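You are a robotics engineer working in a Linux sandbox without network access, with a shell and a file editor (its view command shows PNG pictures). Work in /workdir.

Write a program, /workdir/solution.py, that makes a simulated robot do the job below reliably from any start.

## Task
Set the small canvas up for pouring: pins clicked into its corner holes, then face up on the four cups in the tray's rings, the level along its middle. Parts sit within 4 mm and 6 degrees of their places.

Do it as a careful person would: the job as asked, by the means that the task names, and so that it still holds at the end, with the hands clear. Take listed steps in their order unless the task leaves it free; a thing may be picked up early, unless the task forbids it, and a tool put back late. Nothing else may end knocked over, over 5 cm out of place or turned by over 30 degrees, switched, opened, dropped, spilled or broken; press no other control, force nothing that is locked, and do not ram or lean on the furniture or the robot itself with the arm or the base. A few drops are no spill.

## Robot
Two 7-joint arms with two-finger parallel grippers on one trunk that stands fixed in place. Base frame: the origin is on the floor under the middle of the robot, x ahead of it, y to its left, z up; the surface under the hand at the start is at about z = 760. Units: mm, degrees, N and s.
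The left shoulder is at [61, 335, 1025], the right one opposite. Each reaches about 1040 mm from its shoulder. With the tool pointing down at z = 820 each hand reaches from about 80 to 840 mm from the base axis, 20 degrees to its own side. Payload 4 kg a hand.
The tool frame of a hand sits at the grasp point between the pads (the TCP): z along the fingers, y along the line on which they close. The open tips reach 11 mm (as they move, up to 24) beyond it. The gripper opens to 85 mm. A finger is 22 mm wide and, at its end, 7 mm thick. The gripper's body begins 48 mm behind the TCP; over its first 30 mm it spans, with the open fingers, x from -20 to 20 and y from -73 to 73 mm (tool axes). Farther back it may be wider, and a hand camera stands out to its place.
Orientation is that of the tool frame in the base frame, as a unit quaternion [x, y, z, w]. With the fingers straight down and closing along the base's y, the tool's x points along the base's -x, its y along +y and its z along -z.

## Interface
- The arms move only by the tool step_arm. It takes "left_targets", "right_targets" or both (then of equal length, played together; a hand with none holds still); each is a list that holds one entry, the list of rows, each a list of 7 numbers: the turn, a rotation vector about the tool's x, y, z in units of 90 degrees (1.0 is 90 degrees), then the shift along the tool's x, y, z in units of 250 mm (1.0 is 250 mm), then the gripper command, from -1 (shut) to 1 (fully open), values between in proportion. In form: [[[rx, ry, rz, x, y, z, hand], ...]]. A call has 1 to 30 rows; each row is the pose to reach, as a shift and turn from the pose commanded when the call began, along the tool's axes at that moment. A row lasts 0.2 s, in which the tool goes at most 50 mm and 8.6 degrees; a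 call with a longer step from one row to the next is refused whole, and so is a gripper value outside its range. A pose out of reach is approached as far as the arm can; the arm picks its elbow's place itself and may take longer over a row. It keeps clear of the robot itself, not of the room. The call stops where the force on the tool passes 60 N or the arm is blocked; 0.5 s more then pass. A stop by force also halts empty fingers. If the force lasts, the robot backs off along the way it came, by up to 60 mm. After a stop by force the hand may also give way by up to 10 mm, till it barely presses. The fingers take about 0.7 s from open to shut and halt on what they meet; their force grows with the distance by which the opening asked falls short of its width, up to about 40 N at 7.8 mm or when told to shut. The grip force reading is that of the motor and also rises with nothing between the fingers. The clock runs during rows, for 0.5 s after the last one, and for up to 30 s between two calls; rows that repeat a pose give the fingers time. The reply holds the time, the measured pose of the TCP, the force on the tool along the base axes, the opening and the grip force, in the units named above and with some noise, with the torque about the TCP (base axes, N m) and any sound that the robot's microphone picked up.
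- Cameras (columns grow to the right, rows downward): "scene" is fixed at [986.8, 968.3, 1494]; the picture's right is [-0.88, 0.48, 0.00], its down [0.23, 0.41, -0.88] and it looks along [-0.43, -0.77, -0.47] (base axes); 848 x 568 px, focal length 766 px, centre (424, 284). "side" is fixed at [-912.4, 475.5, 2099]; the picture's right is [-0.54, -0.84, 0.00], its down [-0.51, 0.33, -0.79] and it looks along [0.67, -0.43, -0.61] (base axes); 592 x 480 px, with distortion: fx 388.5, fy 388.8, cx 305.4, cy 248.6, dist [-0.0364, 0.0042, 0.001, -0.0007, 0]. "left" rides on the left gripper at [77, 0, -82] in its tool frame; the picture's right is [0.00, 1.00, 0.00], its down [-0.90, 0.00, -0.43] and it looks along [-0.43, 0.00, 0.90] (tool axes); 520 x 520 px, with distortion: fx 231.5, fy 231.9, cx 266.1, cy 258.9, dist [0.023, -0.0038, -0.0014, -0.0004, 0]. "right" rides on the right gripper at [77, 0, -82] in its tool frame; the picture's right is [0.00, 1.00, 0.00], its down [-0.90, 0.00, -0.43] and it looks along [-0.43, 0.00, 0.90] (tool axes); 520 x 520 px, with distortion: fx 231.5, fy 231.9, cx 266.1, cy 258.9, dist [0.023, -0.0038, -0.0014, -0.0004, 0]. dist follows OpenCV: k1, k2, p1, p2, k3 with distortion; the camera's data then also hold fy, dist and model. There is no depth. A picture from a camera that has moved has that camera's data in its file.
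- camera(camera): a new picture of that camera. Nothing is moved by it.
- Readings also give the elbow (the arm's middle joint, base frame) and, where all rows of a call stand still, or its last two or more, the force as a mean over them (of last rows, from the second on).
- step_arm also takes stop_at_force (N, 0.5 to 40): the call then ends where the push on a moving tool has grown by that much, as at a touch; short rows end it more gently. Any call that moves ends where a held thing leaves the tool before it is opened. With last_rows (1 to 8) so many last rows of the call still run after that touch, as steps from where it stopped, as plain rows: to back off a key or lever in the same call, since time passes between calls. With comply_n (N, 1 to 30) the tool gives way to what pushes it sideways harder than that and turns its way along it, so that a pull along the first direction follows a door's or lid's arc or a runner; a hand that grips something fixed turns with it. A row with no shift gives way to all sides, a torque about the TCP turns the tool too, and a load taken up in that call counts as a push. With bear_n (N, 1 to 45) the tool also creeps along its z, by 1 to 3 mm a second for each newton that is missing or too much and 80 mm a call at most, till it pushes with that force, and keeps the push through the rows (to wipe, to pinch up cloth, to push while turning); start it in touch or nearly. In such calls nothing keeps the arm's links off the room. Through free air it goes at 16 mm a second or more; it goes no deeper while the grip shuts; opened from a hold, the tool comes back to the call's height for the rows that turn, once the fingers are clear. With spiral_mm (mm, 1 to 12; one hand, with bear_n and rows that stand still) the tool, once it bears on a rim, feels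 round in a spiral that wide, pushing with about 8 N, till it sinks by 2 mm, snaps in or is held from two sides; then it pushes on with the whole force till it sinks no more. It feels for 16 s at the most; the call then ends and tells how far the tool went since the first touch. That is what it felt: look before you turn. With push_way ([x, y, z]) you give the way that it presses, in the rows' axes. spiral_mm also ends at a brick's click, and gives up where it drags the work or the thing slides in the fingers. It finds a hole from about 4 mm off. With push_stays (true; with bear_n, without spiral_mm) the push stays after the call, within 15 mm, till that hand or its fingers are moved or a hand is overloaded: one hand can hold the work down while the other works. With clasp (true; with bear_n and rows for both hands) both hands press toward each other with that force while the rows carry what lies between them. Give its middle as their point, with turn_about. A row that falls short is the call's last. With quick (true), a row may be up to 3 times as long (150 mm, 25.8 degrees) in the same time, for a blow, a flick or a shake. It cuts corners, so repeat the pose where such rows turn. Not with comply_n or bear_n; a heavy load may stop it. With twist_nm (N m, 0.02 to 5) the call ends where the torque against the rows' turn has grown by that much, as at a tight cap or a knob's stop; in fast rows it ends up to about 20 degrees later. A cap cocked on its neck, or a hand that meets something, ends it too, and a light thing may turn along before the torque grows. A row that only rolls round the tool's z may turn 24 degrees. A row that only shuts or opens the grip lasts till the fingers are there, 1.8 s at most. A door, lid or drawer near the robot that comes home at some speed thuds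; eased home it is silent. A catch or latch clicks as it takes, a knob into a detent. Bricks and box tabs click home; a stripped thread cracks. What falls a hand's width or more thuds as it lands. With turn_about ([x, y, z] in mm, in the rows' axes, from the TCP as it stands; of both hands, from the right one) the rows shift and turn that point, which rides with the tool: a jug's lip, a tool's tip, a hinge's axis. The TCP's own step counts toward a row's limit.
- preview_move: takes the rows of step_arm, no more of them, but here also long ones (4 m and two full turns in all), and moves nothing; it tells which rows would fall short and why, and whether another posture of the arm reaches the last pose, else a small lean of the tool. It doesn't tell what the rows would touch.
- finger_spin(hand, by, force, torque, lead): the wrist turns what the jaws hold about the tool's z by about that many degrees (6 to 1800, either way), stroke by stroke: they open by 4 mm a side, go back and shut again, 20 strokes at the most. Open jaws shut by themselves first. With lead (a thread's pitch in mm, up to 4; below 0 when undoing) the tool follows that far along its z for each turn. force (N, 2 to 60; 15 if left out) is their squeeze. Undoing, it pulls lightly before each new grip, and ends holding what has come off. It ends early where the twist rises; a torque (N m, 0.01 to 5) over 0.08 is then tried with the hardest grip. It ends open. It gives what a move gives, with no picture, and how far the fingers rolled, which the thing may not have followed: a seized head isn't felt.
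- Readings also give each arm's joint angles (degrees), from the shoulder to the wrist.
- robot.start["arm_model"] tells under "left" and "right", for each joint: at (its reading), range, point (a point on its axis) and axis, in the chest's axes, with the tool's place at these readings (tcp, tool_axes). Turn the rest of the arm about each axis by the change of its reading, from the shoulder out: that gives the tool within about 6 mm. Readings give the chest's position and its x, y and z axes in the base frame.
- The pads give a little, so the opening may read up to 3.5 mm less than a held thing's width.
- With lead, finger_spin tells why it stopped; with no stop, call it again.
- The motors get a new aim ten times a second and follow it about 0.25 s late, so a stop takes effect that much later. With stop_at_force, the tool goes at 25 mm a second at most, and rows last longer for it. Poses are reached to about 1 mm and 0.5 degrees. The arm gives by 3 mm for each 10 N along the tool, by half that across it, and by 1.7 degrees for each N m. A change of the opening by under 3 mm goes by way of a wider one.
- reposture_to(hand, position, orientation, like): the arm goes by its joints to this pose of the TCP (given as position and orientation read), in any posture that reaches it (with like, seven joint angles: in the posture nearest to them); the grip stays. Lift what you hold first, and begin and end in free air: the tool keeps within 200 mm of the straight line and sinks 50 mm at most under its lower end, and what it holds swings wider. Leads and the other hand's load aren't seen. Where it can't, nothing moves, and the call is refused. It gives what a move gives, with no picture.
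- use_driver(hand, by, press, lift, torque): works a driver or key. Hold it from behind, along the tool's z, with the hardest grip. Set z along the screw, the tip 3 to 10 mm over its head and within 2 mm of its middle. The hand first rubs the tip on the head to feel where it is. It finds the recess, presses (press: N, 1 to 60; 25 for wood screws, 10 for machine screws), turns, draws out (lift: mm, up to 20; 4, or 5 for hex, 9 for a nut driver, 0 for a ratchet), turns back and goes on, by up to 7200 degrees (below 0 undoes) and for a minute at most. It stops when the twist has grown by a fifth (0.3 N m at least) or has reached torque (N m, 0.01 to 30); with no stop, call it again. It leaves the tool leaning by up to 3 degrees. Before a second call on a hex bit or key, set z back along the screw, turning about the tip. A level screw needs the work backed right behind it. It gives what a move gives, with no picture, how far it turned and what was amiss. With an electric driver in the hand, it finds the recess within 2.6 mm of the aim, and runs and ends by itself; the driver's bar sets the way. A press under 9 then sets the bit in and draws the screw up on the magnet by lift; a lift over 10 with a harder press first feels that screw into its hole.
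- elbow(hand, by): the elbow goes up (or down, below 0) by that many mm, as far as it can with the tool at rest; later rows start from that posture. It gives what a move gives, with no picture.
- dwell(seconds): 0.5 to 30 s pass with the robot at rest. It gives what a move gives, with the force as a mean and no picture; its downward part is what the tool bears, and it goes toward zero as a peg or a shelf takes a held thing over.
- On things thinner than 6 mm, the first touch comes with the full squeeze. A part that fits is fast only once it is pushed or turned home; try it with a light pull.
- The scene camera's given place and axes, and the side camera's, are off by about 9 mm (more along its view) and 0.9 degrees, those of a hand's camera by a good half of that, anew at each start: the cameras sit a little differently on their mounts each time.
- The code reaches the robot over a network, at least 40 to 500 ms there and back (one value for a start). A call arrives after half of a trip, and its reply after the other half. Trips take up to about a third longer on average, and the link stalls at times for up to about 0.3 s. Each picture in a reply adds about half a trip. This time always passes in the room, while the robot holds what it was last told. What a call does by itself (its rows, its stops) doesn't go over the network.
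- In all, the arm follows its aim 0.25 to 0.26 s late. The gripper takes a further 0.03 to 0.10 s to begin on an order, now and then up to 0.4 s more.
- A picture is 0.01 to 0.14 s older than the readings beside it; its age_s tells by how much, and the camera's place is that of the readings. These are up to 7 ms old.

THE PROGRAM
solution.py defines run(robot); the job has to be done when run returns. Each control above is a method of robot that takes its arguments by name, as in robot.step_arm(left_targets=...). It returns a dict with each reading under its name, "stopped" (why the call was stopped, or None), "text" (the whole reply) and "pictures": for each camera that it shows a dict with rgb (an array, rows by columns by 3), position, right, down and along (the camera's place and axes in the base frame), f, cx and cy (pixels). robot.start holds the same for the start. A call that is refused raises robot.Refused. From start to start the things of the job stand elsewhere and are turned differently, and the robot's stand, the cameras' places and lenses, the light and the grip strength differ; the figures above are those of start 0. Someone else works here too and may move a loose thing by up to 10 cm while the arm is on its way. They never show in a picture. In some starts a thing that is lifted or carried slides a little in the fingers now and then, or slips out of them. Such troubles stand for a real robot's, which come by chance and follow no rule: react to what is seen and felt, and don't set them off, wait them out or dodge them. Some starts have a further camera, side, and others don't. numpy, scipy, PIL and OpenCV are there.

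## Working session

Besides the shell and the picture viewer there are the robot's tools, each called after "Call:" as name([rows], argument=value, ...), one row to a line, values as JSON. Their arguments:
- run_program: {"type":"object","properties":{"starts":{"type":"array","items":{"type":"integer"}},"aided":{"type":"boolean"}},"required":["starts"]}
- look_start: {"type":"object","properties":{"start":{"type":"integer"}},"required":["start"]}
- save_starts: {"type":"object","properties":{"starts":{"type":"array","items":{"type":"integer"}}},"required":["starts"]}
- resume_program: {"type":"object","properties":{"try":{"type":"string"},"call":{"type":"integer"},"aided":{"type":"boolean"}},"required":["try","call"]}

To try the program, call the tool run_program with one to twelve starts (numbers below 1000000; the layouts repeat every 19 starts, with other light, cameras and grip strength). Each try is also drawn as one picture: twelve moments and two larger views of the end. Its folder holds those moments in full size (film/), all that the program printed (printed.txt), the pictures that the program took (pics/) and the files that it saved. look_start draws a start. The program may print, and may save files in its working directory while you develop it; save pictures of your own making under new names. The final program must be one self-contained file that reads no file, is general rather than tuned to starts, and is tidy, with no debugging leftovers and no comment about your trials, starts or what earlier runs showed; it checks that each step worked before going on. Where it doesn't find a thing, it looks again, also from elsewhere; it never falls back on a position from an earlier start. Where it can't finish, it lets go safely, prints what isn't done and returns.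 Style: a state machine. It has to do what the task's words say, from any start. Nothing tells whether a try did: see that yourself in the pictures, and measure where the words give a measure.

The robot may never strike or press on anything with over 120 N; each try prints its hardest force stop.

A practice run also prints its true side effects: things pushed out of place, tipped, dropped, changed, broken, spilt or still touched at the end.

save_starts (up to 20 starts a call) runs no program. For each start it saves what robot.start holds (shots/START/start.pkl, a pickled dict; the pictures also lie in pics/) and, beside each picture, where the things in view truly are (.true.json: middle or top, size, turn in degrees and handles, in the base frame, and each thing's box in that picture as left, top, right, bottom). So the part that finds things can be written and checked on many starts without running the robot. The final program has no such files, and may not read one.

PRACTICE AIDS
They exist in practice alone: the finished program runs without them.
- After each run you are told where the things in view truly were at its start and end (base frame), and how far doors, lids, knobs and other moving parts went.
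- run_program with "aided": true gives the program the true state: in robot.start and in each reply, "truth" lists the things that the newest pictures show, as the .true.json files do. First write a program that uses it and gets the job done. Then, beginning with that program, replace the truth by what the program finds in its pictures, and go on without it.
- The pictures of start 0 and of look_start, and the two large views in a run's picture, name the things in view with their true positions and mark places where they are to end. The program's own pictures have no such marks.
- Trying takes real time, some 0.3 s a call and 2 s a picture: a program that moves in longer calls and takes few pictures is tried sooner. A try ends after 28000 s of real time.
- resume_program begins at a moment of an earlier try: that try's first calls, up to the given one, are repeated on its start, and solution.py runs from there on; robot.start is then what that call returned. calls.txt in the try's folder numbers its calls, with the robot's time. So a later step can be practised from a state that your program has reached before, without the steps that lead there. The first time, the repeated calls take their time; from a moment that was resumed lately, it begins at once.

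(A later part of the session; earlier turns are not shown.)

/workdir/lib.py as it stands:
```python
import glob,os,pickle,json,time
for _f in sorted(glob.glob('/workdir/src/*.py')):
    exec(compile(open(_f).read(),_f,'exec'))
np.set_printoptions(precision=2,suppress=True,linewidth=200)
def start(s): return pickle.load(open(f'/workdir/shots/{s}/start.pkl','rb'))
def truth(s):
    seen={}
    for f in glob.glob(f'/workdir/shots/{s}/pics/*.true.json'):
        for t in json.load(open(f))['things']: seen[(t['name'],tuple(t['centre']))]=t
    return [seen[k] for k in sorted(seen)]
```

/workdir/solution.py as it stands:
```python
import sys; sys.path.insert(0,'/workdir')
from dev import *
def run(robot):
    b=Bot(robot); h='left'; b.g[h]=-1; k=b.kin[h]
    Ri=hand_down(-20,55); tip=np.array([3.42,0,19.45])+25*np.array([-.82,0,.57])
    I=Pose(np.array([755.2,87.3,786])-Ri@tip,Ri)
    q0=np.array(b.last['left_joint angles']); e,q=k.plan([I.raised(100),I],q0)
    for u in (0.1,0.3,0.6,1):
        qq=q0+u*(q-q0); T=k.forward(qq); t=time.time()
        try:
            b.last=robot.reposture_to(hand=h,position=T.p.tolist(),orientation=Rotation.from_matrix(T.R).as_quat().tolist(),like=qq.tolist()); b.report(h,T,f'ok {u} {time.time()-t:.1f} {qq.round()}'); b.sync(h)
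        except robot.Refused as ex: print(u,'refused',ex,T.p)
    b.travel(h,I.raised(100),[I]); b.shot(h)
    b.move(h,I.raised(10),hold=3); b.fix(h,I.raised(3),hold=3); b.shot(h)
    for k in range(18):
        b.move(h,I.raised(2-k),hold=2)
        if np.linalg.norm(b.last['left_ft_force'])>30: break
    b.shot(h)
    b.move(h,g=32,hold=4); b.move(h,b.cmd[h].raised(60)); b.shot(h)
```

View /workdir/v/a.png

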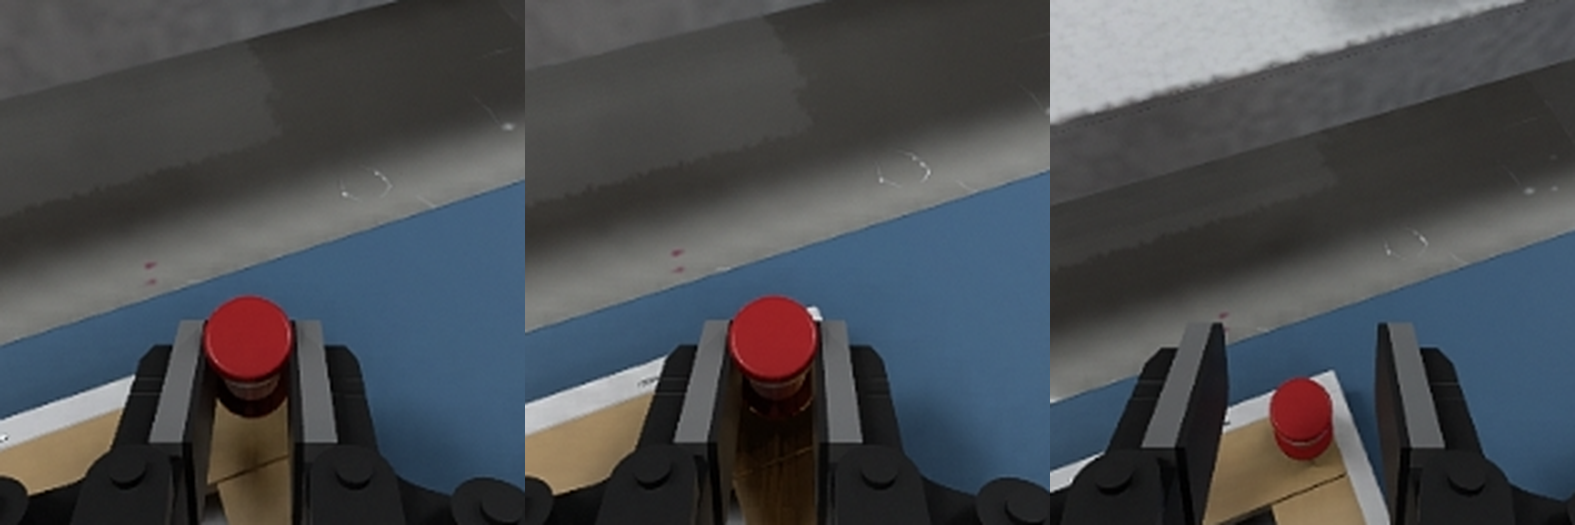

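```bash
cd /workdir; ls; ls runs; wc -l src/*.py dev.py lib.py solution.py; cat src/00_head.py src/a_geom.py src/b_kin.py
```

```text
__pycache__
cal0.pkl
dev.py
lib.py
mont.py
mount0.pkl
pics
runs
shots
solution.py
src
start0
t1.py
t2.py
t3.py
t3b.py
t4.py
t5.py
t6.py
t7.py
t8.py
t9.py
v
002_start0
003_start0
004_start0
005_start0
006_start0
    8 src/00_head.py
  101 src/a_geom.py
   88 src/b_kin.py
   98 src/c_view.py
   25 src/d_pin.py
   65 dev.py
   10 lib.py
   19 solution.py
  414 total
from functools import cached_property

import cv2
import numpy as np
from scipy import ndimage
from scipy.optimize import least_squares
from scipy.spatial.transform import Rotation

# ---------------------------------------------------------------- geometry

UP = np.array([0.0, 0.0, 1.0])


def unit(v):
    v = np.asarray(v, float)
    return v / np.maximum(np.linalg.norm(v, axis=-1, keepdims=True), 1e-12)


def turn(axis, degrees):
    """Rotation matrices about one axis, by one angle or an array of them."""
    return Rotation.from_rotvec(np.multiply.outer(np.radians(degrees), unit(axis))).as_matrix()


def rot_y(degrees):
    return turn([0, 1, 0], degrees)


def rot_z(degrees):
    return turn(UP, degrees)


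def rotvec(matrix):
    """Rotation vector in degrees."""
    return Rotation.from_matrix(matrix).as_rotvec(degrees=True)


def heading(degrees):
    a = np.radians(degrees)
    return np.stack([np.cos(a), np.sin(a), np.zeros_like(a)], -1)


def azimuth(v):
    return float(np.degrees(np.arctan2(v[1], v[0])))


def wrap(degrees, period=360.0):
    return (degrees + period / 2) % period - period / 2


def angle_between(a, b):
    return float(np.degrees(np.arccos(np.clip(unit(a) @ unit(b), -1, 1))))


def align(a, b):
    """The smallest rotation that takes direction a to direction b."""
    return Rotation.align_vectors([unit(b)], [unit(a)])[0].as_matrix()


def hand_down(yaw, lean=0.0):
    """Tool axes with the camera on the side of `yaw`; a positive lean lifts the camera's side."""
    return rot_z(yaw) @ np.diag([1.0, -1.0, -1.0]) @ rot_y(lean)


class Pose:
    """A rigid frame: place p and axes R (columns)."""

    def __init__(self, p=(0, 0, 0), R=None):
        self.p = np.array(p, float)
        self.R = np.eye(3) if R is None else np.array(R, float)

    def __matmul__(self, other):
        return Pose(self.p + self.R @ other.p, self.R @ other.R)

    def inv(self):
        return Pose(-self.R.T @ self.p, self.R.T)

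    def out(self, points):
        """Own coordinates to outer ones."""
        return np.asarray(points, float) @ self.R.T + self.p

    def into(self, points):
        return (np.asarray(points, float) - self.p) @ self.R

    def shifted(self, by):
        return Pose(self.p + by, self.R)

    def raised(self, height):
        return self.shifted(height * UP)

    def back(self, distance):
        return self.shifted(-distance * self.R[:, 2])

    def nudged(self, x):
        """Shifted (mm) and turned (degrees) in its own axes by the six numbers x."""
        return self @ Pose(x[:3], Rotation.from_rotvec(x[3:], degrees=True).as_matrix())

    def gap(self, other):
        """Distance in mm and angle in degrees."""
        return np.linalg.norm(self.p - other.p), np.linalg.norm(rotvec(self.R.T @ other.R))

    def toward(self, other, share):
        w = rotvec(self.R.T @ other.R) * share
        return Pose(self.p + share * (other.p - self.p), self.R @ Rotation.from_rotvec(w, degrees=True).as_matrix())

    @property
    def yaw(self):
        return azimuth(self.R[:, 0])


# ---------------------------------------------------------------- kinematics

class Kinematics:
    """One arm as a ball shoulder, a hinged elbow and a ball wrist."""

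    SWIVELS = np.arange(-75.0, 76.0, 7.5)

    def __init__(self, model, chest):
        self.chest = chest
        self.at = np.array(model["at"], float)
        self.low, self.high = np.array(model["range"], float).T
        self.points = np.array(model["point"], float)
        self.axes = unit(model["axis"])
        self.tool = Pose(model["tcp"], Rotation.from_matrix(np.array(model["tool_axes"]).T).as_matrix())
        links = self._links(np.zeros(7))
        points = np.array([link.out(p) for link, p in zip(links, self.points)])
        axes = np.array([link.R @ a for link, a in zip(links, self.axes)])
        straight = links[-1] @ self.tool
        self.signs = np.sign(axes[np.arange(7), [2, 1, 2, 1, 2, 1, 2]])
        self.shoulder = np.append(points[0, :2], points[1, 2])
        self.upper, self.fore = points[3, 2] - points[1, 2], points[5, 2] - points[3, 2]
        self.hand_length = straight.p[2] - points[5, 2]
        self.straight_axes = straight.R

    def _links(self, q):
        frame, links = Pose(), []
        for point, axis, by in zip(self.points, self.axes, q - self.at):
            R = turn(axis, by)
            frame = frame @ Pose(point - R @ point, R)
            links.append(frame)
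        return links

    def forward(self, q):
        return self.chest @ self._links(q)[-1] @ self.tool

    def joints(self, q):
        """Places of shoulder, elbow and wrist."""
        links = self._links(q)
        return self.chest.out([links[i].out(self.points[i]) for i in (1, 3, 5)])

    def postures(self, pose):
        """Joint angles that reach the pose, for each swivel of the elbow and both bends of the wrist."""
        pose = self.chest.inv() @ pose
        span = pose.p - self.hand_length * pose.R[:, 2] - self.shoulder
        length = np.linalg.norm(span)
        if not abs(self.upper - self.fore) < length < self.upper + self.fore:
            return np.zeros((0, 7))
        way = span / length
        rise = unit(UP - way[2] * way)
        swivel = np.radians(self.SWIVELS)[:, None]
        out = np.cos(swivel) * rise + np.sin(swivel) * np.cross(way, rise)
        along = (self.upper ** 2 - self.fore ** 2 + length ** 2) / (2 * length)
        upper = unit(along * way + np.sqrt(self.upper ** 2 - along ** 2) * out)
        fore = unit(span - self.upper * upper)
        hinge = unit(np.cross(upper, fore))
        bend = np.degrees(np.arccos(np.clip((upper * fore).sum(1), -1, 1)))
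        shoulder = self._zyz(np.stack([np.cross(hinge, upper), hinge, upper], -1))
        forearm = np.stack([np.cross(hinge, fore), hinge, fore], -1)
        wrist = self._zyz(forearm.transpose(0, 2, 1) @ pose.R @ self.straight_axes.T)
        flipped = wrist * [1, -1, 1] + [180, 0, 180]
        return wrap(np.vstack([np.c_[shoulder, bend, w] for w in (wrist, flipped)]) * self.signs)

    @staticmethod
    def _zyz(R):
        return np.degrees(np.c_[np.arctan2(R[:, 1, 2], R[:, 0, 2]), np.arccos(np.clip(R[:, 2, 2], -1, 1)),
                                np.arctan2(R[:, 2, 1], -R[:, 2, 0])])

    def margins(self, q):
        return np.minimum(q - self.low, self.high - q).min(-1)

    def ease(self, q):
        """How comfortable the postures of one pose are: far from the joints' ends, the elbow up."""
        return np.minimum(self.margins(q), 30) - 0.2 * np.abs(np.tile(self.SWIVELS, 2))

    def plan(self, poses, near=None):
        """The best posture in which to run through the poses: (ease, joint angles at the first pose)."""
        sets = [self.postures(pose) for pose in poses]
        if any(len(q) == 0 for q in sets):
            return -np.inf, None
        ease = np.min([np.where(self.margins(q) > 4, self.ease(q), -np.inf) for q in sets], 0)
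        for a, b in zip(sets, sets[1:]):
            ease[np.abs(a - b).max(1) > 150] = -np.inf
        if near is not None:
            ease = ease - 0.02 * np.abs(sets[0] - near).sum(1)
        best = int(np.argmax(ease))
        return (ease[best], sets[0][best]) if np.isfinite(ease[best]) else (-np.inf, None)
```

```bash
cd /workdir; cat src/c_view.py src/d_pin.py lib.py dev.py solution.py mont.py; cat t7.py t8.py
```

```text
# ---------------------------------------------------------------- pictures

CAMERA_PLACE = np.array([77.0, 0.0, -81.0])
CAMERA_AXES = Rotation.from_matrix(np.array([[0, 1, 0], [-0.9026, 0, -0.4304], [-0.4304, 0, 0.9026]]).T).as_matrix()


def sample(image, pixels):
    pixels = np.asarray(pixels)
    return ndimage.map_coordinates(image, [pixels[..., 1], pixels[..., 0]], order=1, mode="nearest")


def peak_offset(left, middle, right):
    """Where a parabola through three evenly spaced values has its top."""
    return np.clip(0.5 * (left - right) / np.minimum(left - 2 * middle + right, -1e-6), -1, 1)


class View:
    """One picture of a hand camera. `mount` holds that camera's six corrections and is shared."""

    def __init__(self, picture, tcp, mount):
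        self.rgb = np.asarray(picture["rgb"])
        axes = np.array([picture["right"], picture["down"], picture["along"]], float).T
        self.tool = Pose(tcp, Rotation.from_matrix(axes).as_matrix() @ CAMERA_AXES.T)
        self.mount = mount
        self.focal = np.array([picture["f"], picture.get("fy", picture["f"])], float)
        self.centre = np.array([picture["cx"], picture["cy"]], float)
        self.dist = np.array(picture.get("dist", np.zeros(5)), float)
        self.size = np.array(self.rgb.shape[1::-1])

    @property
    def eye(self):
        return self.tool @ Pose(CAMERA_PLACE, CAMERA_AXES).nudged(self.mount)

    def project(self, points, eye=None):
        c = (eye or self.eye).into(points)
        depth = np.maximum(c[..., 2], 1.0)
        x, y = np.clip(c[..., 0] / depth, -1.8, 1.8), np.clip(c[..., 1] / depth, -1.8, 1.8)
        k1, k2, p1, p2, k3 = self.dist
        r2 = x * x + y * y
        radial = 1 + r2 * (k1 + r2 * (k2 + r2 * k3))
        u = x * radial + 2 * p1 * x * y + p2 * (r2 + 2 * x * x)
        v = y * radial + 2 * p2 * x * y + p1 * (r2 + 2 * y * y)
        return np.stack([u, v], -1) * self.focal + self.centre

    def own_rays(self, pixels):
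        """Lines of sight in the camera's axes."""
        pixels = np.asarray(pixels, float)
        normal = ((pixels - self.centre) / self.focal).reshape(-1, 1, 2)
        xy = cv2.undistortPoints(normal, np.eye(3), self.dist).reshape(-1, 2)
        return unit(np.c_[xy, np.ones(len(xy))]).reshape(*pixels.shape[:-1], 3)

    def rays(self, pixels):
        return self.own_rays(pixels) @ self.eye.R.T

    def on_plane(self, pixels, z):
        rays, origin = self.rays(pixels), self.eye.p
        return origin + rays * ((z - origin[2]) / np.minimum(rays[..., 2:], -1e-3))

    def inside(self, pixels, border=3):
        return ((pixels >= border) & (pixels < self.size - 1 - border)).all(-1)

    @cached_property
    def planes(self):
        return cv2.GaussianBlur(self.rgb.astype(np.float32), (0, 0), 0.7).transpose(2, 0, 1)

    @cached_property
    def tints(self):
        """Warmth (how far red leads over blue), and hue from 0 (red) to 1 (yellow)."""
        r, g, b = self.planes
        return (r - b) / (r + 20), (g - b) / np.maximum(r - b, 1)

    @cached_property
    def red(self):
        r, g, _ = self.planes
        return ((r - g) / (r + 20) > 0.33) & (self.tints[0] > 0.25) & (self.tints[1] < 0.14)

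    @cached_property
    def orange(self):
        warmth, hue = self.tints
        return (warmth > 0.25) & (hue > 0.1) & (hue < 0.55)

    def outline(self, mask, feature):
        """Points on the rim of a mask, moved to where the feature falls most steeply, and their outward normals."""
        contours = cv2.findContours(mask.astype(np.uint8), cv2.RETR_LIST, cv2.CHAIN_APPROX_NONE)[0]
        points = np.vstack([np.zeros((0, 2))] + [c[:, 0] for c in contours if len(c) > 14])
        points = points[self.inside(points, 4)]
        soft = cv2.GaussianBlur(mask.astype(np.float32), (0, 0), 1.2)
        normals = -unit(np.stack([sample(g, points) for g in np.gradient(soft)[::-1]], -1))
        steps = np.arange(-3.0, 3.6, 0.5)
        values = sample(feature, points[:, None] + steps[:, None] * normals[:, None])
        fall = values[:, :-2] - values[:, 2:]
        best = fall[:, 1:-1].argmax(1) + 1
        left, middle, right = (fall[np.arange(len(best)), best + i] for i in (-1, 0, 1))
        shift = steps[best + 1] + 0.5 * peak_offset(left, middle, right)
        keep = (middle >= np.maximum(left, right)) & (middle > 6)
        return (points + shift[:, None] * normals)[keep], normals[keep]


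# ---------------------------------------------------------------- pins

# A pin's head is three convex pieces, each given as (place along the axis, radius) in mm.
# The axis runs from the knob to the needle, and its zero is the middle of the head.
PIN_PIECES = [np.array(piece) for piece in (
    [(-13.0, 7.9), (-11.5, 8.3), (-9.7, 8.3), (-6.2, 6.0)],
    [(-7.0, 6.0), (9.0, 6.0)],
    [(8.3, 6.0), (11.0, 8.8), (12.8, 8.8)])]
PIN_HALF, PIN_TIP, PIN_RADIUS = 13.0, 25.0, 9.0
FAN = heading(np.arange(0, 360, 10.0))[:, :2]


def miss_round(origins, rays, centre, axis, pieces):
    """By how many mm each line of sight passes a solid of revolution (below 0: it goes through)."""
    offset = origins - centre
    cos = rays @ axis
    along = unit(axis - cos[:, None] * rays)
    u, v = (offset * along).sum(1), (offset * np.cross(rays, along)).sum(1)
    sin = np.sqrt(np.maximum(1 - cos ** 2, 0))[:, None]
    reach = u[:, None] * FAN[:, 0] + v[:, None] * FAN[:, 1]
    lengthwise, crosswise = sin * FAN[:, 0], np.hypot(cos[:, None] * FAN[:, 0], FAN[:, 1])
    return np.min([(reach - np.max([s * lengthwise + r * crosswise for s, r in piece], 0)).max(1)
                   for piece in pieces], 0)


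import glob,os,pickle,json,time
for _f in sorted(glob.glob('/workdir/src/*.py')):
    exec(compile(open(_f).read(),_f,'exec'))
np.set_printoptions(precision=2,suppress=True,linewidth=200)
def start(s): return pickle.load(open(f'/workdir/shots/{s}/start.pkl','rb'))
def truth(s):
    seen={}
    for f in glob.glob(f'/workdir/shots/{s}/pics/*.true.json'):
        for t in json.load(open(f))['things']: seen[(t['name'],tuple(t['centre']))]=t
    return [seen[k] for k in sorted(seen)]
from lib import *
def rpose(r,h): return Pose(r[h+'_position'], Rotation.from_quat(r[h+'_orientation']).as_matrix())
class Bot:
    def __init__(s,robot):
        s.r=robot; s.last=robot.start; s.g={h:min(1,s.last[h+'_gripper_width']/42.5-1) for h in ('left','right')}
        s.cmd={h:rpose(s.last,h) for h in s.g}; s.shots=[]
        am=robot.start.get('arm_model') or start(0)['arm_model']
        s.kin={h:Kinematics(am[h],Pose([0,0,1024.8])) for h in s.g}
    def pose(s,h): return rpose(s.last,h)
    def sync(s,h): s.cmd[h]=s.pose(h)
    def report(s,h,T,tag):
        P=s.pose(h)
        extra={k:v for k,v in s.last.items() if not k.startswith(('left_','right_','chest')) and 'allow' not in k and k not in('truth','t','text','stopped','pictures')}
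        print(tag,h[0],'t',s.last['t'],'p',P.p,'err',P.p-T.p,rotvec(P.R@T.R.T),'F',s.last.get(h+'_mean force',s.last[h+'_ft_force']),'w',s.last[h+'_gripper_width'],s.last[h+'_grasp_force'],s.last['stopped'] or '',np.round(s.last[h+'_joint angles']).astype(int),extra or '')
        return extra
    def rows(s,h,poses,quiet=False,**kw):
        C=s.cmd[h]
        rows=[[*(rotvec(C.R.T@P.R)/90),*(C.into(P.p)/250),s.g[h]] for P in poses]
        s.last=s.r.step_arm(**{h+'_targets':[[[float(x) for x in r] for r in rows]]},**kw)
        s.cmd[h]=poses[-1]
        short=any('reach' in k for k in s.last)
        if not quiet or short or s.last['stopped']: s.report(h,poses[-1],'move')
        if s.last['stopped'] or short or 'bear_n' in kw: s.sync(h)
        return s.last
    def move(s,h,T=None,g=None,step=45,ang=8,hold=1,**kw):
        C=s.cmd[h]; T=T or C
        if g is not None: s.g[h]=g/42.5-1
        d,a=C.gap(T); n=max(1,int(np.ceil(max(d/step,a/ang))))
        return s.rows(h,[C.toward(T,i/n) for i in range(1,n+1)]+[T]*hold,**kw)
    def fix(s,h,T,n=1,**kw):
        for i in range(n):
            s.sync(h); s.move(h,T,**kw)
    def repost(s,h,T,then=()):
        e,q=s.kin[h].plan([T,*then],np.array(s.last[h+'_joint angles']))
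        if q is None: print('no plan',T.p); return False
        t=time.time()
        try: s.last=s.r.reposture_to(hand=h,position=T.p.tolist(),orientation=Rotation.from_matrix(T.R).as_quat().tolist(),like=q.tolist())
        except s.r.Refused as ex: print('refused',ex); return False
        s.cmd[h]=T; s.report(h,T,'repost %.1fs like %s'%(time.time()-t,np.round(q).astype(int))); return True
    def travel(s,h,T,then=(),**kw):
        k=s.kin[h]; q0=np.array(s.last[h+'_joint angles']); C=s.cmd[h]
        e,q=k.plan([T,*then],q0)
        if q is None: print('no plan',T.p); return False
        A,B=k.forward(q0),k.forward(q)
        dense=[]
        for u in np.linspace(0,1,121)[1:]:
            F=k.forward(q0+u*(q-q0)); dense.append(Pose(C.p+u*(T.p-C.p),F.R))
        dense[-1]=T
        out=[];prev=C
        for a,b in zip(dense,dense[1:]+[None]):
            if b is None: out.append(a); break
            d,an=prev.gap(b)
            if d>45 or an>8: out.append(a); prev=a
        out.append(T)
        for i in range(0,len(out),20): s.rows(h,out[i:i+20],**kw)
        return True
    def shot(s,h,tag=''):
        c=s.r.camera(camera=h); p=dict(c['pictures'][h])
        p['hand']=h; p['tag']=tag; p['read']={k:v for k,v in s.last.items() if k not in('pictures','text','arm_model')}; p['truth']=c.get('truth')
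        s.shots.append(p); pickle.dump(s.shots,open('shots.pkl','wb'))
        return p
def aim(target,dist,yaw,lean=0):
    R=hand_down(yaw,lean)
    along=R@np.array([-.43,0,.903]); cam=np.array(target)-dist*along
    return Pose(cam-R@np.array([77,0,-81.]),R)
import sys; sys.path.insert(0,'/workdir')
from dev import *
def run(robot):
    b=Bot(robot); h='left'; b.g[h]=-1; k=b.kin[h]
    Ri=hand_down(-20,55); tip=np.array([3.42,0,19.45])+25*np.array([-.82,0,.57])
    I=Pose(np.array([755.2,87.3,786])-Ri@tip,Ri)
    q0=np.array(b.last['left_joint angles']); e,q=k.plan([I.raised(100),I],q0)
    for u in (0.1,0.3,0.6,1):
        qq=q0+u*(q-q0); T=k.forward(qq); t=time.time()
        try:
            b.last=robot.reposture_to(hand=h,position=T.p.tolist(),orientation=Rotation.from_matrix(T.R).as_quat().tolist(),like=qq.tolist()); b.report(h,T,f'ok {u} {time.time()-t:.1f} {qq.round()}'); b.sync(h)
        except robot.Refused as ex: print(u,'refused',ex,T.p)
    b.travel(h,I.raised(100),[I]); b.shot(h)
    b.move(h,I.raised(10),hold=3); b.fix(h,I.raised(3),hold=3); b.shot(h)
    for k in range(18):
        b.move(h,I.raised(2-k),hold=2)
        if np.linalg.norm(b.last['left_ft_force'])>30: break
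    b.shot(h)
    b.move(h,g=32,hold=4); b.move(h,b.cmd[h].raised(60)); b.shot(h)
import sys
from PIL import Image
# usage: mont.py out cols scale files...
out,n,sc=sys.argv[1],int(sys.argv[2]),float(sys.argv[3]); fs=sys.argv[4:]
ims=[]
for f in fs:
    box=None
    if '@' in f:
        f,b=f.split('@'); box=tuple(int(x) for x in b.split(','))
    im=Image.open(f).convert('RGB')
    if box: im=im.crop(box)
    ims.append(im.resize((int(im.width*sc),int(im.height*sc)),Image.LANCZOS))
w=max(i.width for i in ims); h=max(i.height for i in ims)
M=Image.new('RGB',(w*min(n,len(ims)),h*((len(ims)+n-1)//n)))
for k,i in enumerate(ims): M.paste(i,((k%n)*w,(k//n)*h))
M.save(out)
from lib import *
S=pickle.load(open('runs/004_start0/shots.pkl','rb'))
M={'left':np.zeros(6),'right':np.zeros(6)}
V=[View(p,p['read'][p['hand']+'_position'],M[p['hand']]) for p in S]
if __name__=='__main__':
  tray=np.array([589,-98,84.]); geo=np.array([85.5,60,31.5,34.5,769.5,775])
  def centres(tray,geo): return np.array([[*tray[:2],0]])+np.array([[a*geo[0],b*geo[1],0] for a in(-1,1) for b in(-1,1)])@rot_z(tray[2]).T
  M['left'][:]=[4.39,1.07,1.35,-.14,-.44,-.02]; M['right'][:]=[.13,5.3,-6,-.36,-.25,.25]
  O=[]
  for v in V:
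    r,g,b=v.planes
    pts,n=v.outline(v.orange,r-b)
    P=v.on_plane(pts,772); C=centres(tray,geo); d=np.linalg.norm(P[:,None,:2]-C[:,:2],axis=2); j=d.argmin(1); m=np.abs(d.min(1)-33)<7
    outer=np.linalg.norm(v.on_plane(pts+n,772)[:,:2]-C[j,:2],axis=1)>d.min(1)
    O.append((v.own_rays(pts[m]),j[m],outer[m]))
  def f(x,split=False):
    M['left'][:]=x[:6];M['right'][:]=x[6:12];tray=x[12:15];geo=x[15:21];C=centres(tray,geo);out=[]
    for v,(rays,j,outer) in zip(V,O):
        e=v.eye;d=rays@e.R.T
        dd=[np.linalg.norm((e.p+d*((z-e.p[2])/d[:,2:]))[:,:2]-C[j,:2],axis=1) for z in geo[4:]]
        rng=(772-e.p[2])/d[:,2]/231
        bias=x[21+(v.mount is M['right'])]
        out.append(np.where(outer,np.minimum(*dd)-geo[3],geo[2]-np.maximum(*dd))/rng-bias)
    return out if split else np.concatenate(out)
  r=least_squares(f,np.r_[M['left'],M['right'],tray,geo,0,0],loss='cauchy',f_scale=.3,x_scale='jac'); print(r.x)
  print([(len(o),round(float(np.median(np.abs(o))),2)) for o in f(r.x,True) if len(o)])
from t7 import *
M['left'][:]=[4.6,1.1,1.5,-.1,-.47,-.04]; M['right'][:]=[0,5,-5.8,-.38,-.2,.23]
pins=np.array([[477,84,777,-74,0],[490,131,777,150,0],[491,247,777,-89,0],[568,254,777,160,0]],float)
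def ax(p): return rot_z(p[3])@rot_y(p[4])[:,0]
for p in pins: p[:3]-=6*ax(p)
obs=[[] for p in pins]
for vi,v in enumerate(V[:8]):
    r,g,b=v.planes; pts,n=v.outline(v.red,r-g); rays=v.rays(pts); o=v.eye.p
    for k,p in enumerate(pins):
        m=np.abs(miss_round(np.tile(o,(len(rays),1)),rays,p[:3],ax(p),PIN_PIECES))<3
        d=np.linalg.norm(p[:3]-o)
        if d<260 and m.sum()>30: obs[k].append((np.tile(o,(m.sum(),1)),rays[m],np.full(m.sum(),d/231),vi,pts[m]))
O=[[np.concatenate([o[i] for o in ob]) for i in range(3)] for ob in obs]
def pieces(g):
    return [np.array([(-13,g[0]),(g[1],g[2]),(g[3],g[2]),(g[4],g[5])]),np.array([(g[4],g[5]),(g[6],g[5])]),np.array([(g[6],g[5]),(g[7],g[8]),(g[9],g[8])])]
def f(x):
    P=x[:20].reshape(4,5); pc=pieces(x[20:30])
    return np.concatenate([miss_round(o,r,p[:3],ax(p),pc)/s-x[30] for p,(o,r,s) in zip(P,O)])
r=least_squares(f,np.r_[pins.ravel(),7.4,-11.5,8.6,-8.5,-6,6,9,11,9,13,0],loss='cauchy',f_scale=.4,x_scale='jac')
P=r.x[:20].reshape(4,5);print(P,pieces(r.x[20:30]),r.x[30],np.median(np.abs(r.fun)),len(r.fun))
ims=[]
for k,p in enumerate(P):
  for o in obs[k][:4]:
    v=V[o[3]]; c=np.round(v.project(p[:3])).astype(int); x0,y0=np.clip(c-35,0,450)
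    im=cv2.resize(v.rgb[y0:y0+70,x0:x0+70],None,fx=5,fy=5,interpolation=cv2.INTER_CUBIC)
    yy,xx=np.mgrid[:350,:350]; px=np.c_[(xx.ravel()+.5)/5-.5+x0,(yy.ravel()+.5)/5-.5+y0]; rays=v.rays(px)
    m=miss_round(np.tile(v.eye.p,(len(rays),1)),rays,p[:3],ax(p),pieces(r.x[20:30])).reshape(350,350)
    im[np.abs(m)<.08]=(0,255,0)
    for s in(23,25,27):
        q=(v.project(p[:3]+s*ax(p))-[x0,y0]+.5)*5; cv2.circle(im,tuple(np.round(q).astype(int)),2,(255,255,0),-1)
    ims.append(im)
ims=ims[:12]
while len(ims)%4: ims.append(ims[0]*0)
cv2.imwrite('v/a.png',np.vstack([np.hstack(ims[i:i+4]) for i in range(0,len(ims),4)])[...,::-1])
```

View /workdir/start0/pics/000_scene.png

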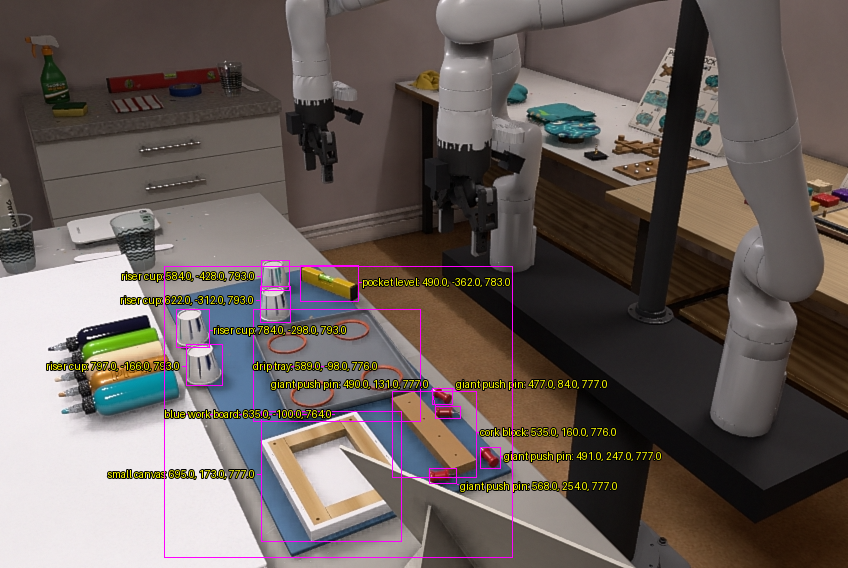

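```bash
cd /workdir; cat > t10.py <<'E'
from lib import *
for s in range(19):
    T=truth(s)
    if s==0: 
        for t in T: print(t)
    d={}
    for t in T: d.setdefault(t['name'],[]).append(t)
    st=start(s)
    print(s,'L',np.round(st['left_position']).astype(int),'R',np.round(st['right_position']).astype(int))
    for k in d:
        print('   ',k.split()[-1][:6],' '.join('(%d,%d,%d|%s)'%(*t['centre'],','.join(str(int(t[x])) for x in t if x not in('name','centre','size','box','top') and isinstance(t[x],(int,float)))) for t in d[k]))
E
python3 t10.py
```

```text
{'name': 'blue work board', 'centre': [635.0, -100.0, 764.0], 'size': [760.0, 330.0, 8.0], 'yaw': -90.0, 'tilt': 0, 'foot_top_z': [760.0, 768.0], 'box': [-1, 211, 381, 363]}
{'name': 'cork block', 'centre': [535.0, 160.0, 776.0], 'size': [190.0, 40.0, 16.0], 'yaw': -90.0, 'tilt': 0, 'foot_top_z': [768.0, 784.0], 'box': [247, 240, 365, 266]}
{'name': 'drip tray', 'centre': [589.0, -98.0, 776.0], 'size': [280.0, 225.0, 16.0], 'yaw': 84.0, 'tilt': 0, 'foot_top_z': [768.0, 784.0], 'box': [56, 211, 239, 337]}
{'name': 'giant push pin', 'centre': [477.0, 84.0, 777.0], 'size': [18.0, 18.0, 38.0], 'yaw': -164.0, 'tilt': 91, 'foot_top_z': [767.0, 786.0], 'box': [247, 211, 272, 227]}
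{'name': 'giant push pin', 'centre': [490.0, 131.0, 777.0], 'size': [18.0, 18.0, 38.0], 'yaw': 60.0, 'tilt': 91, 'foot_top_z': [767.0, 786.0], 'box': [277, 219, 295, 240]}
{'name': 'giant push pin', 'centre': [491.0, 247.0, 777.0], 'size': [18.0, 18.0, 38.0], 'yaw': -179.0, 'tilt': 91, 'foot_top_z': [767.0, 786.0], 'box': [348, 222, 375, 234]}
{'name': 'giant push pin', 'centre': [568.0, 254.0, 777.0], 'size': [18.0, 18.0, 38.0], 'yaw': 70.0, 'tilt': 91, 'foot_top_z': [767.0, 786.0], 'box': [347, 262, 364, 282]}
{'name': 'pocket level', 'centre': [490.0, -362.0, 783.0], 'size': [150.0, 18.0, 30.0], 'yaw': 114.0, 'tilt': 0, 'foot_top_z': [768.0, 798.0], 'box': [-1, 202, 20, 223]}
{'name': 'riser cup', 'centre': [584.0, -428.0, 793.0], 'size': [58.0, 58.0, 51.0], 'yaw': 99.0, 'tilt': 0, 'foot_top_z': [768.0, 819.0]}
{'name': 'riser cup', 'centre': [622.0, -312.0, 793.0], 'size': [58.0, 58.0, 51.0], 'yaw': -63.0, 'tilt': 0, 'foot_top_z': [768.0, 819.0], 'box': [7, 280, 64, 321]}
{'name': 'riser cup', 'centre': [784.0, -298.0, 793.0], 'size': [58.0, 58.0, 51.0], 'yaw': -71.0, 'tilt': 0, 'foot_top_z': [768.0, 819.0], 'box': [55, 346, 99, 384]}
{'name': 'riser cup', 'centre': [797.0, -166.0, 793.0], 'size': [58.0, 58.0, 51.0], 'yaw': -78.0, 'tilt': 0, 'foot_top_z': [768.0, 819.0]}
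{'name': 'small canvas', 'centre': [695.0, 173.0, 777.0], 'size': [203.0, 152.0, 18.0], 'yaw': -90.0, 'tilt': 0, 'foot_top_z': [768.0, 786.0], 'box': [252, 293, 366, 359]}
0 L [ 450   95 1054] R [ 480 -404 1009]
    board (635,-100,764|-90,0)
    block (535,160,776|-90,0)
    tray (589,-98,776|84,0)
    pin (477,84,777|-164,91) (490,131,777|60,91) (491,247,777|-179,91) (568,254,777|70,91)
    level (490,-362,783|114,0)
    cup (584,-428,793|99,0) (622,-312,793|-63,0) (784,-298,793|-71,0) (797,-166,793|-78,0)
    canvas (695,173,777|-90,0)
1 L [ 542   35 1084] R [ 426 -338 1066]
    board (585,-100,764|-90,0)
    block (485,160,776|-90,0)
    bottle (874,-97,870|-91,90)
    tray (620,-100,776|-90,0)
    pin (404,-59,769|-167,91) (410,157,771|-75,70) (429,-59,777|161,91) (434,249,777|-112,91)
    bottle (873,-53,870|-91,90)
    level (599,-424,783|34,0)
    cup (460,-202,793|4,0) (567,-297,793|16,0) (711,-291,793|96,0) (740,-469,792|103,14)
    canvas (645,173,777|-90,0)
    bottle (874,-8,870|-91,90)
2 L [ 513  178 1010] R [ 484 -247 1032]
    board (535,0,764|-90,0)
    block (435,260,776|-90,0)
    bottle (824,3,870|-91,90)
    tray (570,0,776|-90,0)
    pin (355,207,771|-121,70) (396,28,777|-108,91) (400,114,777|-147,91) (405,405,769|-109,91)
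    bottle (823,47,870|-91,90)
    level (433,-301,783|-82,0)
    cup (560,-219,793|-177,0) (575,-308,793|93,0) (588,-405,790|-9,9) (693,-300,793|80,0)
    canvas (629,285,777|-82,0)
    bottle (824,92,870|-91,90)
3 L [ 524  146 1012] R [ 490 -236 1065]
    board (585,50,764|-90,0)
    block (485,310,776|-90,0)
    bottle (874,53,870|-91,90)
    tray (620,50,776|-90,0)
    pin (419,472,769|49,91) (450,277,777|-1,91) (461,-33,777|-30,91) (535,332,777|-126,91)
    bottle (873,97,870|-91,90)
    level (386,-33,769|-103,90)
    cup (527,-166,793|-142,0) (544,-350,790|-96,10) (696,-156,793|-133,0) (729,-341,791|-52,12)
    canvas (670,326,777|93,0)
    bottle (874,142,870|-91,90)
4 L [ 451   90 1046] R [ 460 -290 1027]
    board (635,0,764|-90,0)
    block (535,260,776|-90,0)
    tray (670,0,776|-90,0)
    pin (484,328,777|4,91) (489,57,777|-103,91) (501,156,777|-171,91) (585,175,777|153,91)
    level (457,-179,775|-93,0)
    cup (566,-351,793|151,0) (604,-195,793|-106,0) (744,-353,793|-177,0) (779,-208,793|95,0)
    canvas (727,310,777|84,0)
5 L [ 442  127 1106] R [ 424 -177 1066]
    board (635,50,764|-90,0)
    block (535,310,776|-90,0)
    tray (670,50,776|-90,0)
    pin (461,221,771|-132,70) (466,182,773|-90,79) (516,414,777|-71,91) (638,214,777|46,91)
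    level (507,-288,783|-170,0)
    cup (452,1,790|37,11) (640,-212,793|-5,0) (730,-271,793|-116,0) (756,-145,793|-23,0)
    canvas (704,358,777|12,0)
6 L [ 436  146 1072] R [ 408 -212 1096]
    board (570,-2,764|-90,0)
    block (472,258,776|-90,0)
    tray (605,-3,776|-90,0)
    pin (399,175,771|73,67) (419,85,777|-45,91) (457,379,774|-176,111) (510,207,777|-170,91)
    level (420,-147,783|-84,0)
    cup (444,-1,793|98,0) (488,-323,793|-28,0) (663,-216,793|113,0) (680,-420,785|-58,0)
    canvas (682,238,777|-5,0)
7 L [ 449  100 1030] R [ 413 -202 1086]
    board (635,0,764|-90,0)
    block (535,260,776|-90,0)
    tray (670,0,776|-90,0)
    pin (484,151,777|-43,91) (490,42,777|11,91) (521,-49,777|-3,91) (590,407,769|151,91)
    level (504,-252,783|-34,0)
    cup (631,-358,793|-152,0) (647,-228,793|-136,0) (740,-310,793|120,0) (778,-200,793|-135,0)
    canvas (695,273,777|-90,0)
8 L [ 438  140 1082] R [ 449 -307 1047]
    board (585,0,764|-90,0)
    block (485,260,776|-90,0)
    tray (635,8,776|-89,0)
    pin (406,231,771|88,70) (409,-5,769|-177,91) (409,107,769|5,91) (537,329,777|-172,91)
    level (497,-354,783|93,0)
    cup (408,-266,791|118,13) (460,24,793|-92,0) (681,-229,793|-120,0) (686,-346,793|60,0)
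    canvas (645,273,777|-90,0)
9 L [ 452   81 1068] R [ 414 -200 1095]
    board (585,0,764|-90,0)
    block (485,260,776|-90,0)
    tray (620,0,776|-90,0)
    pin (400,162,769|19,91) (403,313,769|159,91) (404,59,779|-97,180) (480,95,777|65,91)
    level (432,-85,783|94,0)
    cup (571,-283,793|51,0) (589,-374,793|174,0) (690,-310,793|120,0) (690,-215,793|50,0)
    canvas (642,292,777|-14,0)
10 L [ 542   45 1111] R [ 445 -441 1074]
    board (575,-83,764|-89,0)
    block (473,176,776|-89,0)
    bottle (874,-97,870|-91,90)
    tray (610,-82,776|-89,0)
    pin (420,-104,777|-7,91) (426,-35,777|67,91) (516,188,777|25,91) (523,105,777|-88,91)
    bottle (873,-52,870|-91,90)
    level (467,-412,783|97,0)
    cup (443,-174,793|45,0) (589,-486,790|-79,9) (684,-392,793|121,0) (704,-290,793|-180,0)
    canvas (674,241,777|-3,0)
    bottle (874,-8,870|-91,90)
11 L [ 454   74 1055] R [ 438 -418 1020]
    board (587,-85,764|-91,0)
    block (493,177,776|-91,0)
    tray (622,-86,776|-91,0)
    pin (435,-34,777|54,91) (462,242,777|-29,91) (475,48,777|-11,91) (536,262,777|-32,91)
    level (506,-377,783|-176,0)
    cup (429,-134,793|111,0) (530,-268,793|-6,0) (649,-386,793|-13,0) (674,-489,790|-85,10)
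    canvas (654,186,777|-91,0)
12 L [ 530  120 1011] R [ 516 -357 1029]
    board (635,0,764|-90,0)
    block (535,260,776|-90,0)
    tray (670,0,776|-90,0)
    pin (433,279,769|144,91) (481,192,777|26,91) (483,124,777|-89,91) (575,241,777|-24,91)
    bottle (923,47,870|-91,90)
    cup (810,-575,816|-70,0)
    level (526,-178,783|-170,0)
    cup (625,-404,790|111,9) (661,-267,793|67,0) (784,-332,793|11,0) (808,-215,792|-95,15)
    canvas (714,239,777|-1,0)
    bottle (924,92,870|-91,90)
13 L [ 537   86 1008] R [ 468 -417 1053]
    board (635,-100,764|-90,0)
    block (535,160,776|-90,0)
    bottle (924,-97,870|-91,90)
    tray (670,-100,776|-90,0)
    pin (442,-24,769|-21,91) (466,95,773|-67,79) (499,-51,777|117,91) (567,235,777|162,91)
    bottle (923,-52,870|-91,90)
    level (478,-221,783|84,0)
    cup (474,-343,793|-99,0) (624,-501,790|137,10) (728,-474,793|91,0) (795,-297,793|18,0)
    canvas (720,193,777|-123,0)
    bottle (924,-8,870|-91,90)
14 L [ 443  121 1065] R [ 466 -280 1019]
    board (635,-50,764|-90,0)
    block (535,210,776|-90,0)
    tray (670,-50,776|-90,0)
    pin (489,48,777|88,91) (490,124,777|91,91) (495,249,777|155,91) (577,261,777|-33,91)
    level (485,-321,783|-107,0)
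    cup (475,-173,793|-30,0) (606,-446,791|34,11) (740,-265,793|50,0) (747,-441,792|87,13)
    canvas (718,250,777|118,0)
15 L [ 538   78 1025] R [ 498 -423 1089]
    board (635,-50,764|-90,0)
    block (535,210,776|-90,0)
    bottle (924,-47,870|-91,90)
    tray (670,-50,776|-90,0)
    pin (457,-71,769|-166,91) (479,176,777|139,91) (492,18,777|-65,91) (522,-133,777|177,91)
    bottle (923,-3,870|-91,90)
    level (535,-310,783|-86,0)
    cup (449,-249,790|27,11) (606,-304,793|49,0) (714,-362,793|65,0) (776,-251,793|-153,0)
    canvas (719,223,777|-165,0)
    bottle (924,42,870|-91,90)
16 L [ 444  118 1038] R [ 470 -273 1053]
    board (585,0,764|-90,0)
    block (485,260,776|-90,0)
    tray (620,0,776|-90,0)
    pin (444,327,777|79,91) (445,61,777|-9,91) (521,314,777|-162,91) (550,436,769|-17,91)
    level (532,-217,783|-51,0)
    cup (406,-289,791|50,12) (538,-389,792|2,14) (628,-376,793|-164,0) (722,-364,793|175,0)
    canvas (645,273,777|-90,0)
17 L [ 492  231 1041] R [ 498 -216 1006]
    board (581,93,764|-91,0)
    block (487,355,776|-91,0)
    tray (616,92,776|-91,0)
    pin (420,322,775|-66,111) (442,518,769|44,91) (443,244,777|-28,91) (552,311,777|-169,91)
    cup (760,-475,816|-70,0)
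    level (435,53,783|-123,0)
    cup (521,-162,793|-151,0) (535,-308,790|-180,10) (632,-319,785|167,0) (703,-230,793|-112,0)
    canvas (696,343,777|178,0)
    cup (837,-325,786|-10,180)
    bottle (874,192,870|-91,90)
18 L [ 433  155 1077] R [ 405 -218 1109]
    board (685,50,764|-90,0)
    block (585,310,776|-90,0)
    tray (720,50,776|-90,0)
    pin (509,228,769|-172,91) (542,331,777|-66,91) (570,426,777|100,91) (585,184,777|106,91)
    level (523,-157,783|-107,0)
    cup (534,56,793|-62,0) (730,-296,793|119,0) (744,-163,793|-75,0) (849,-154,793|89,0)
    canvas (778,349,777|-101,0)
```

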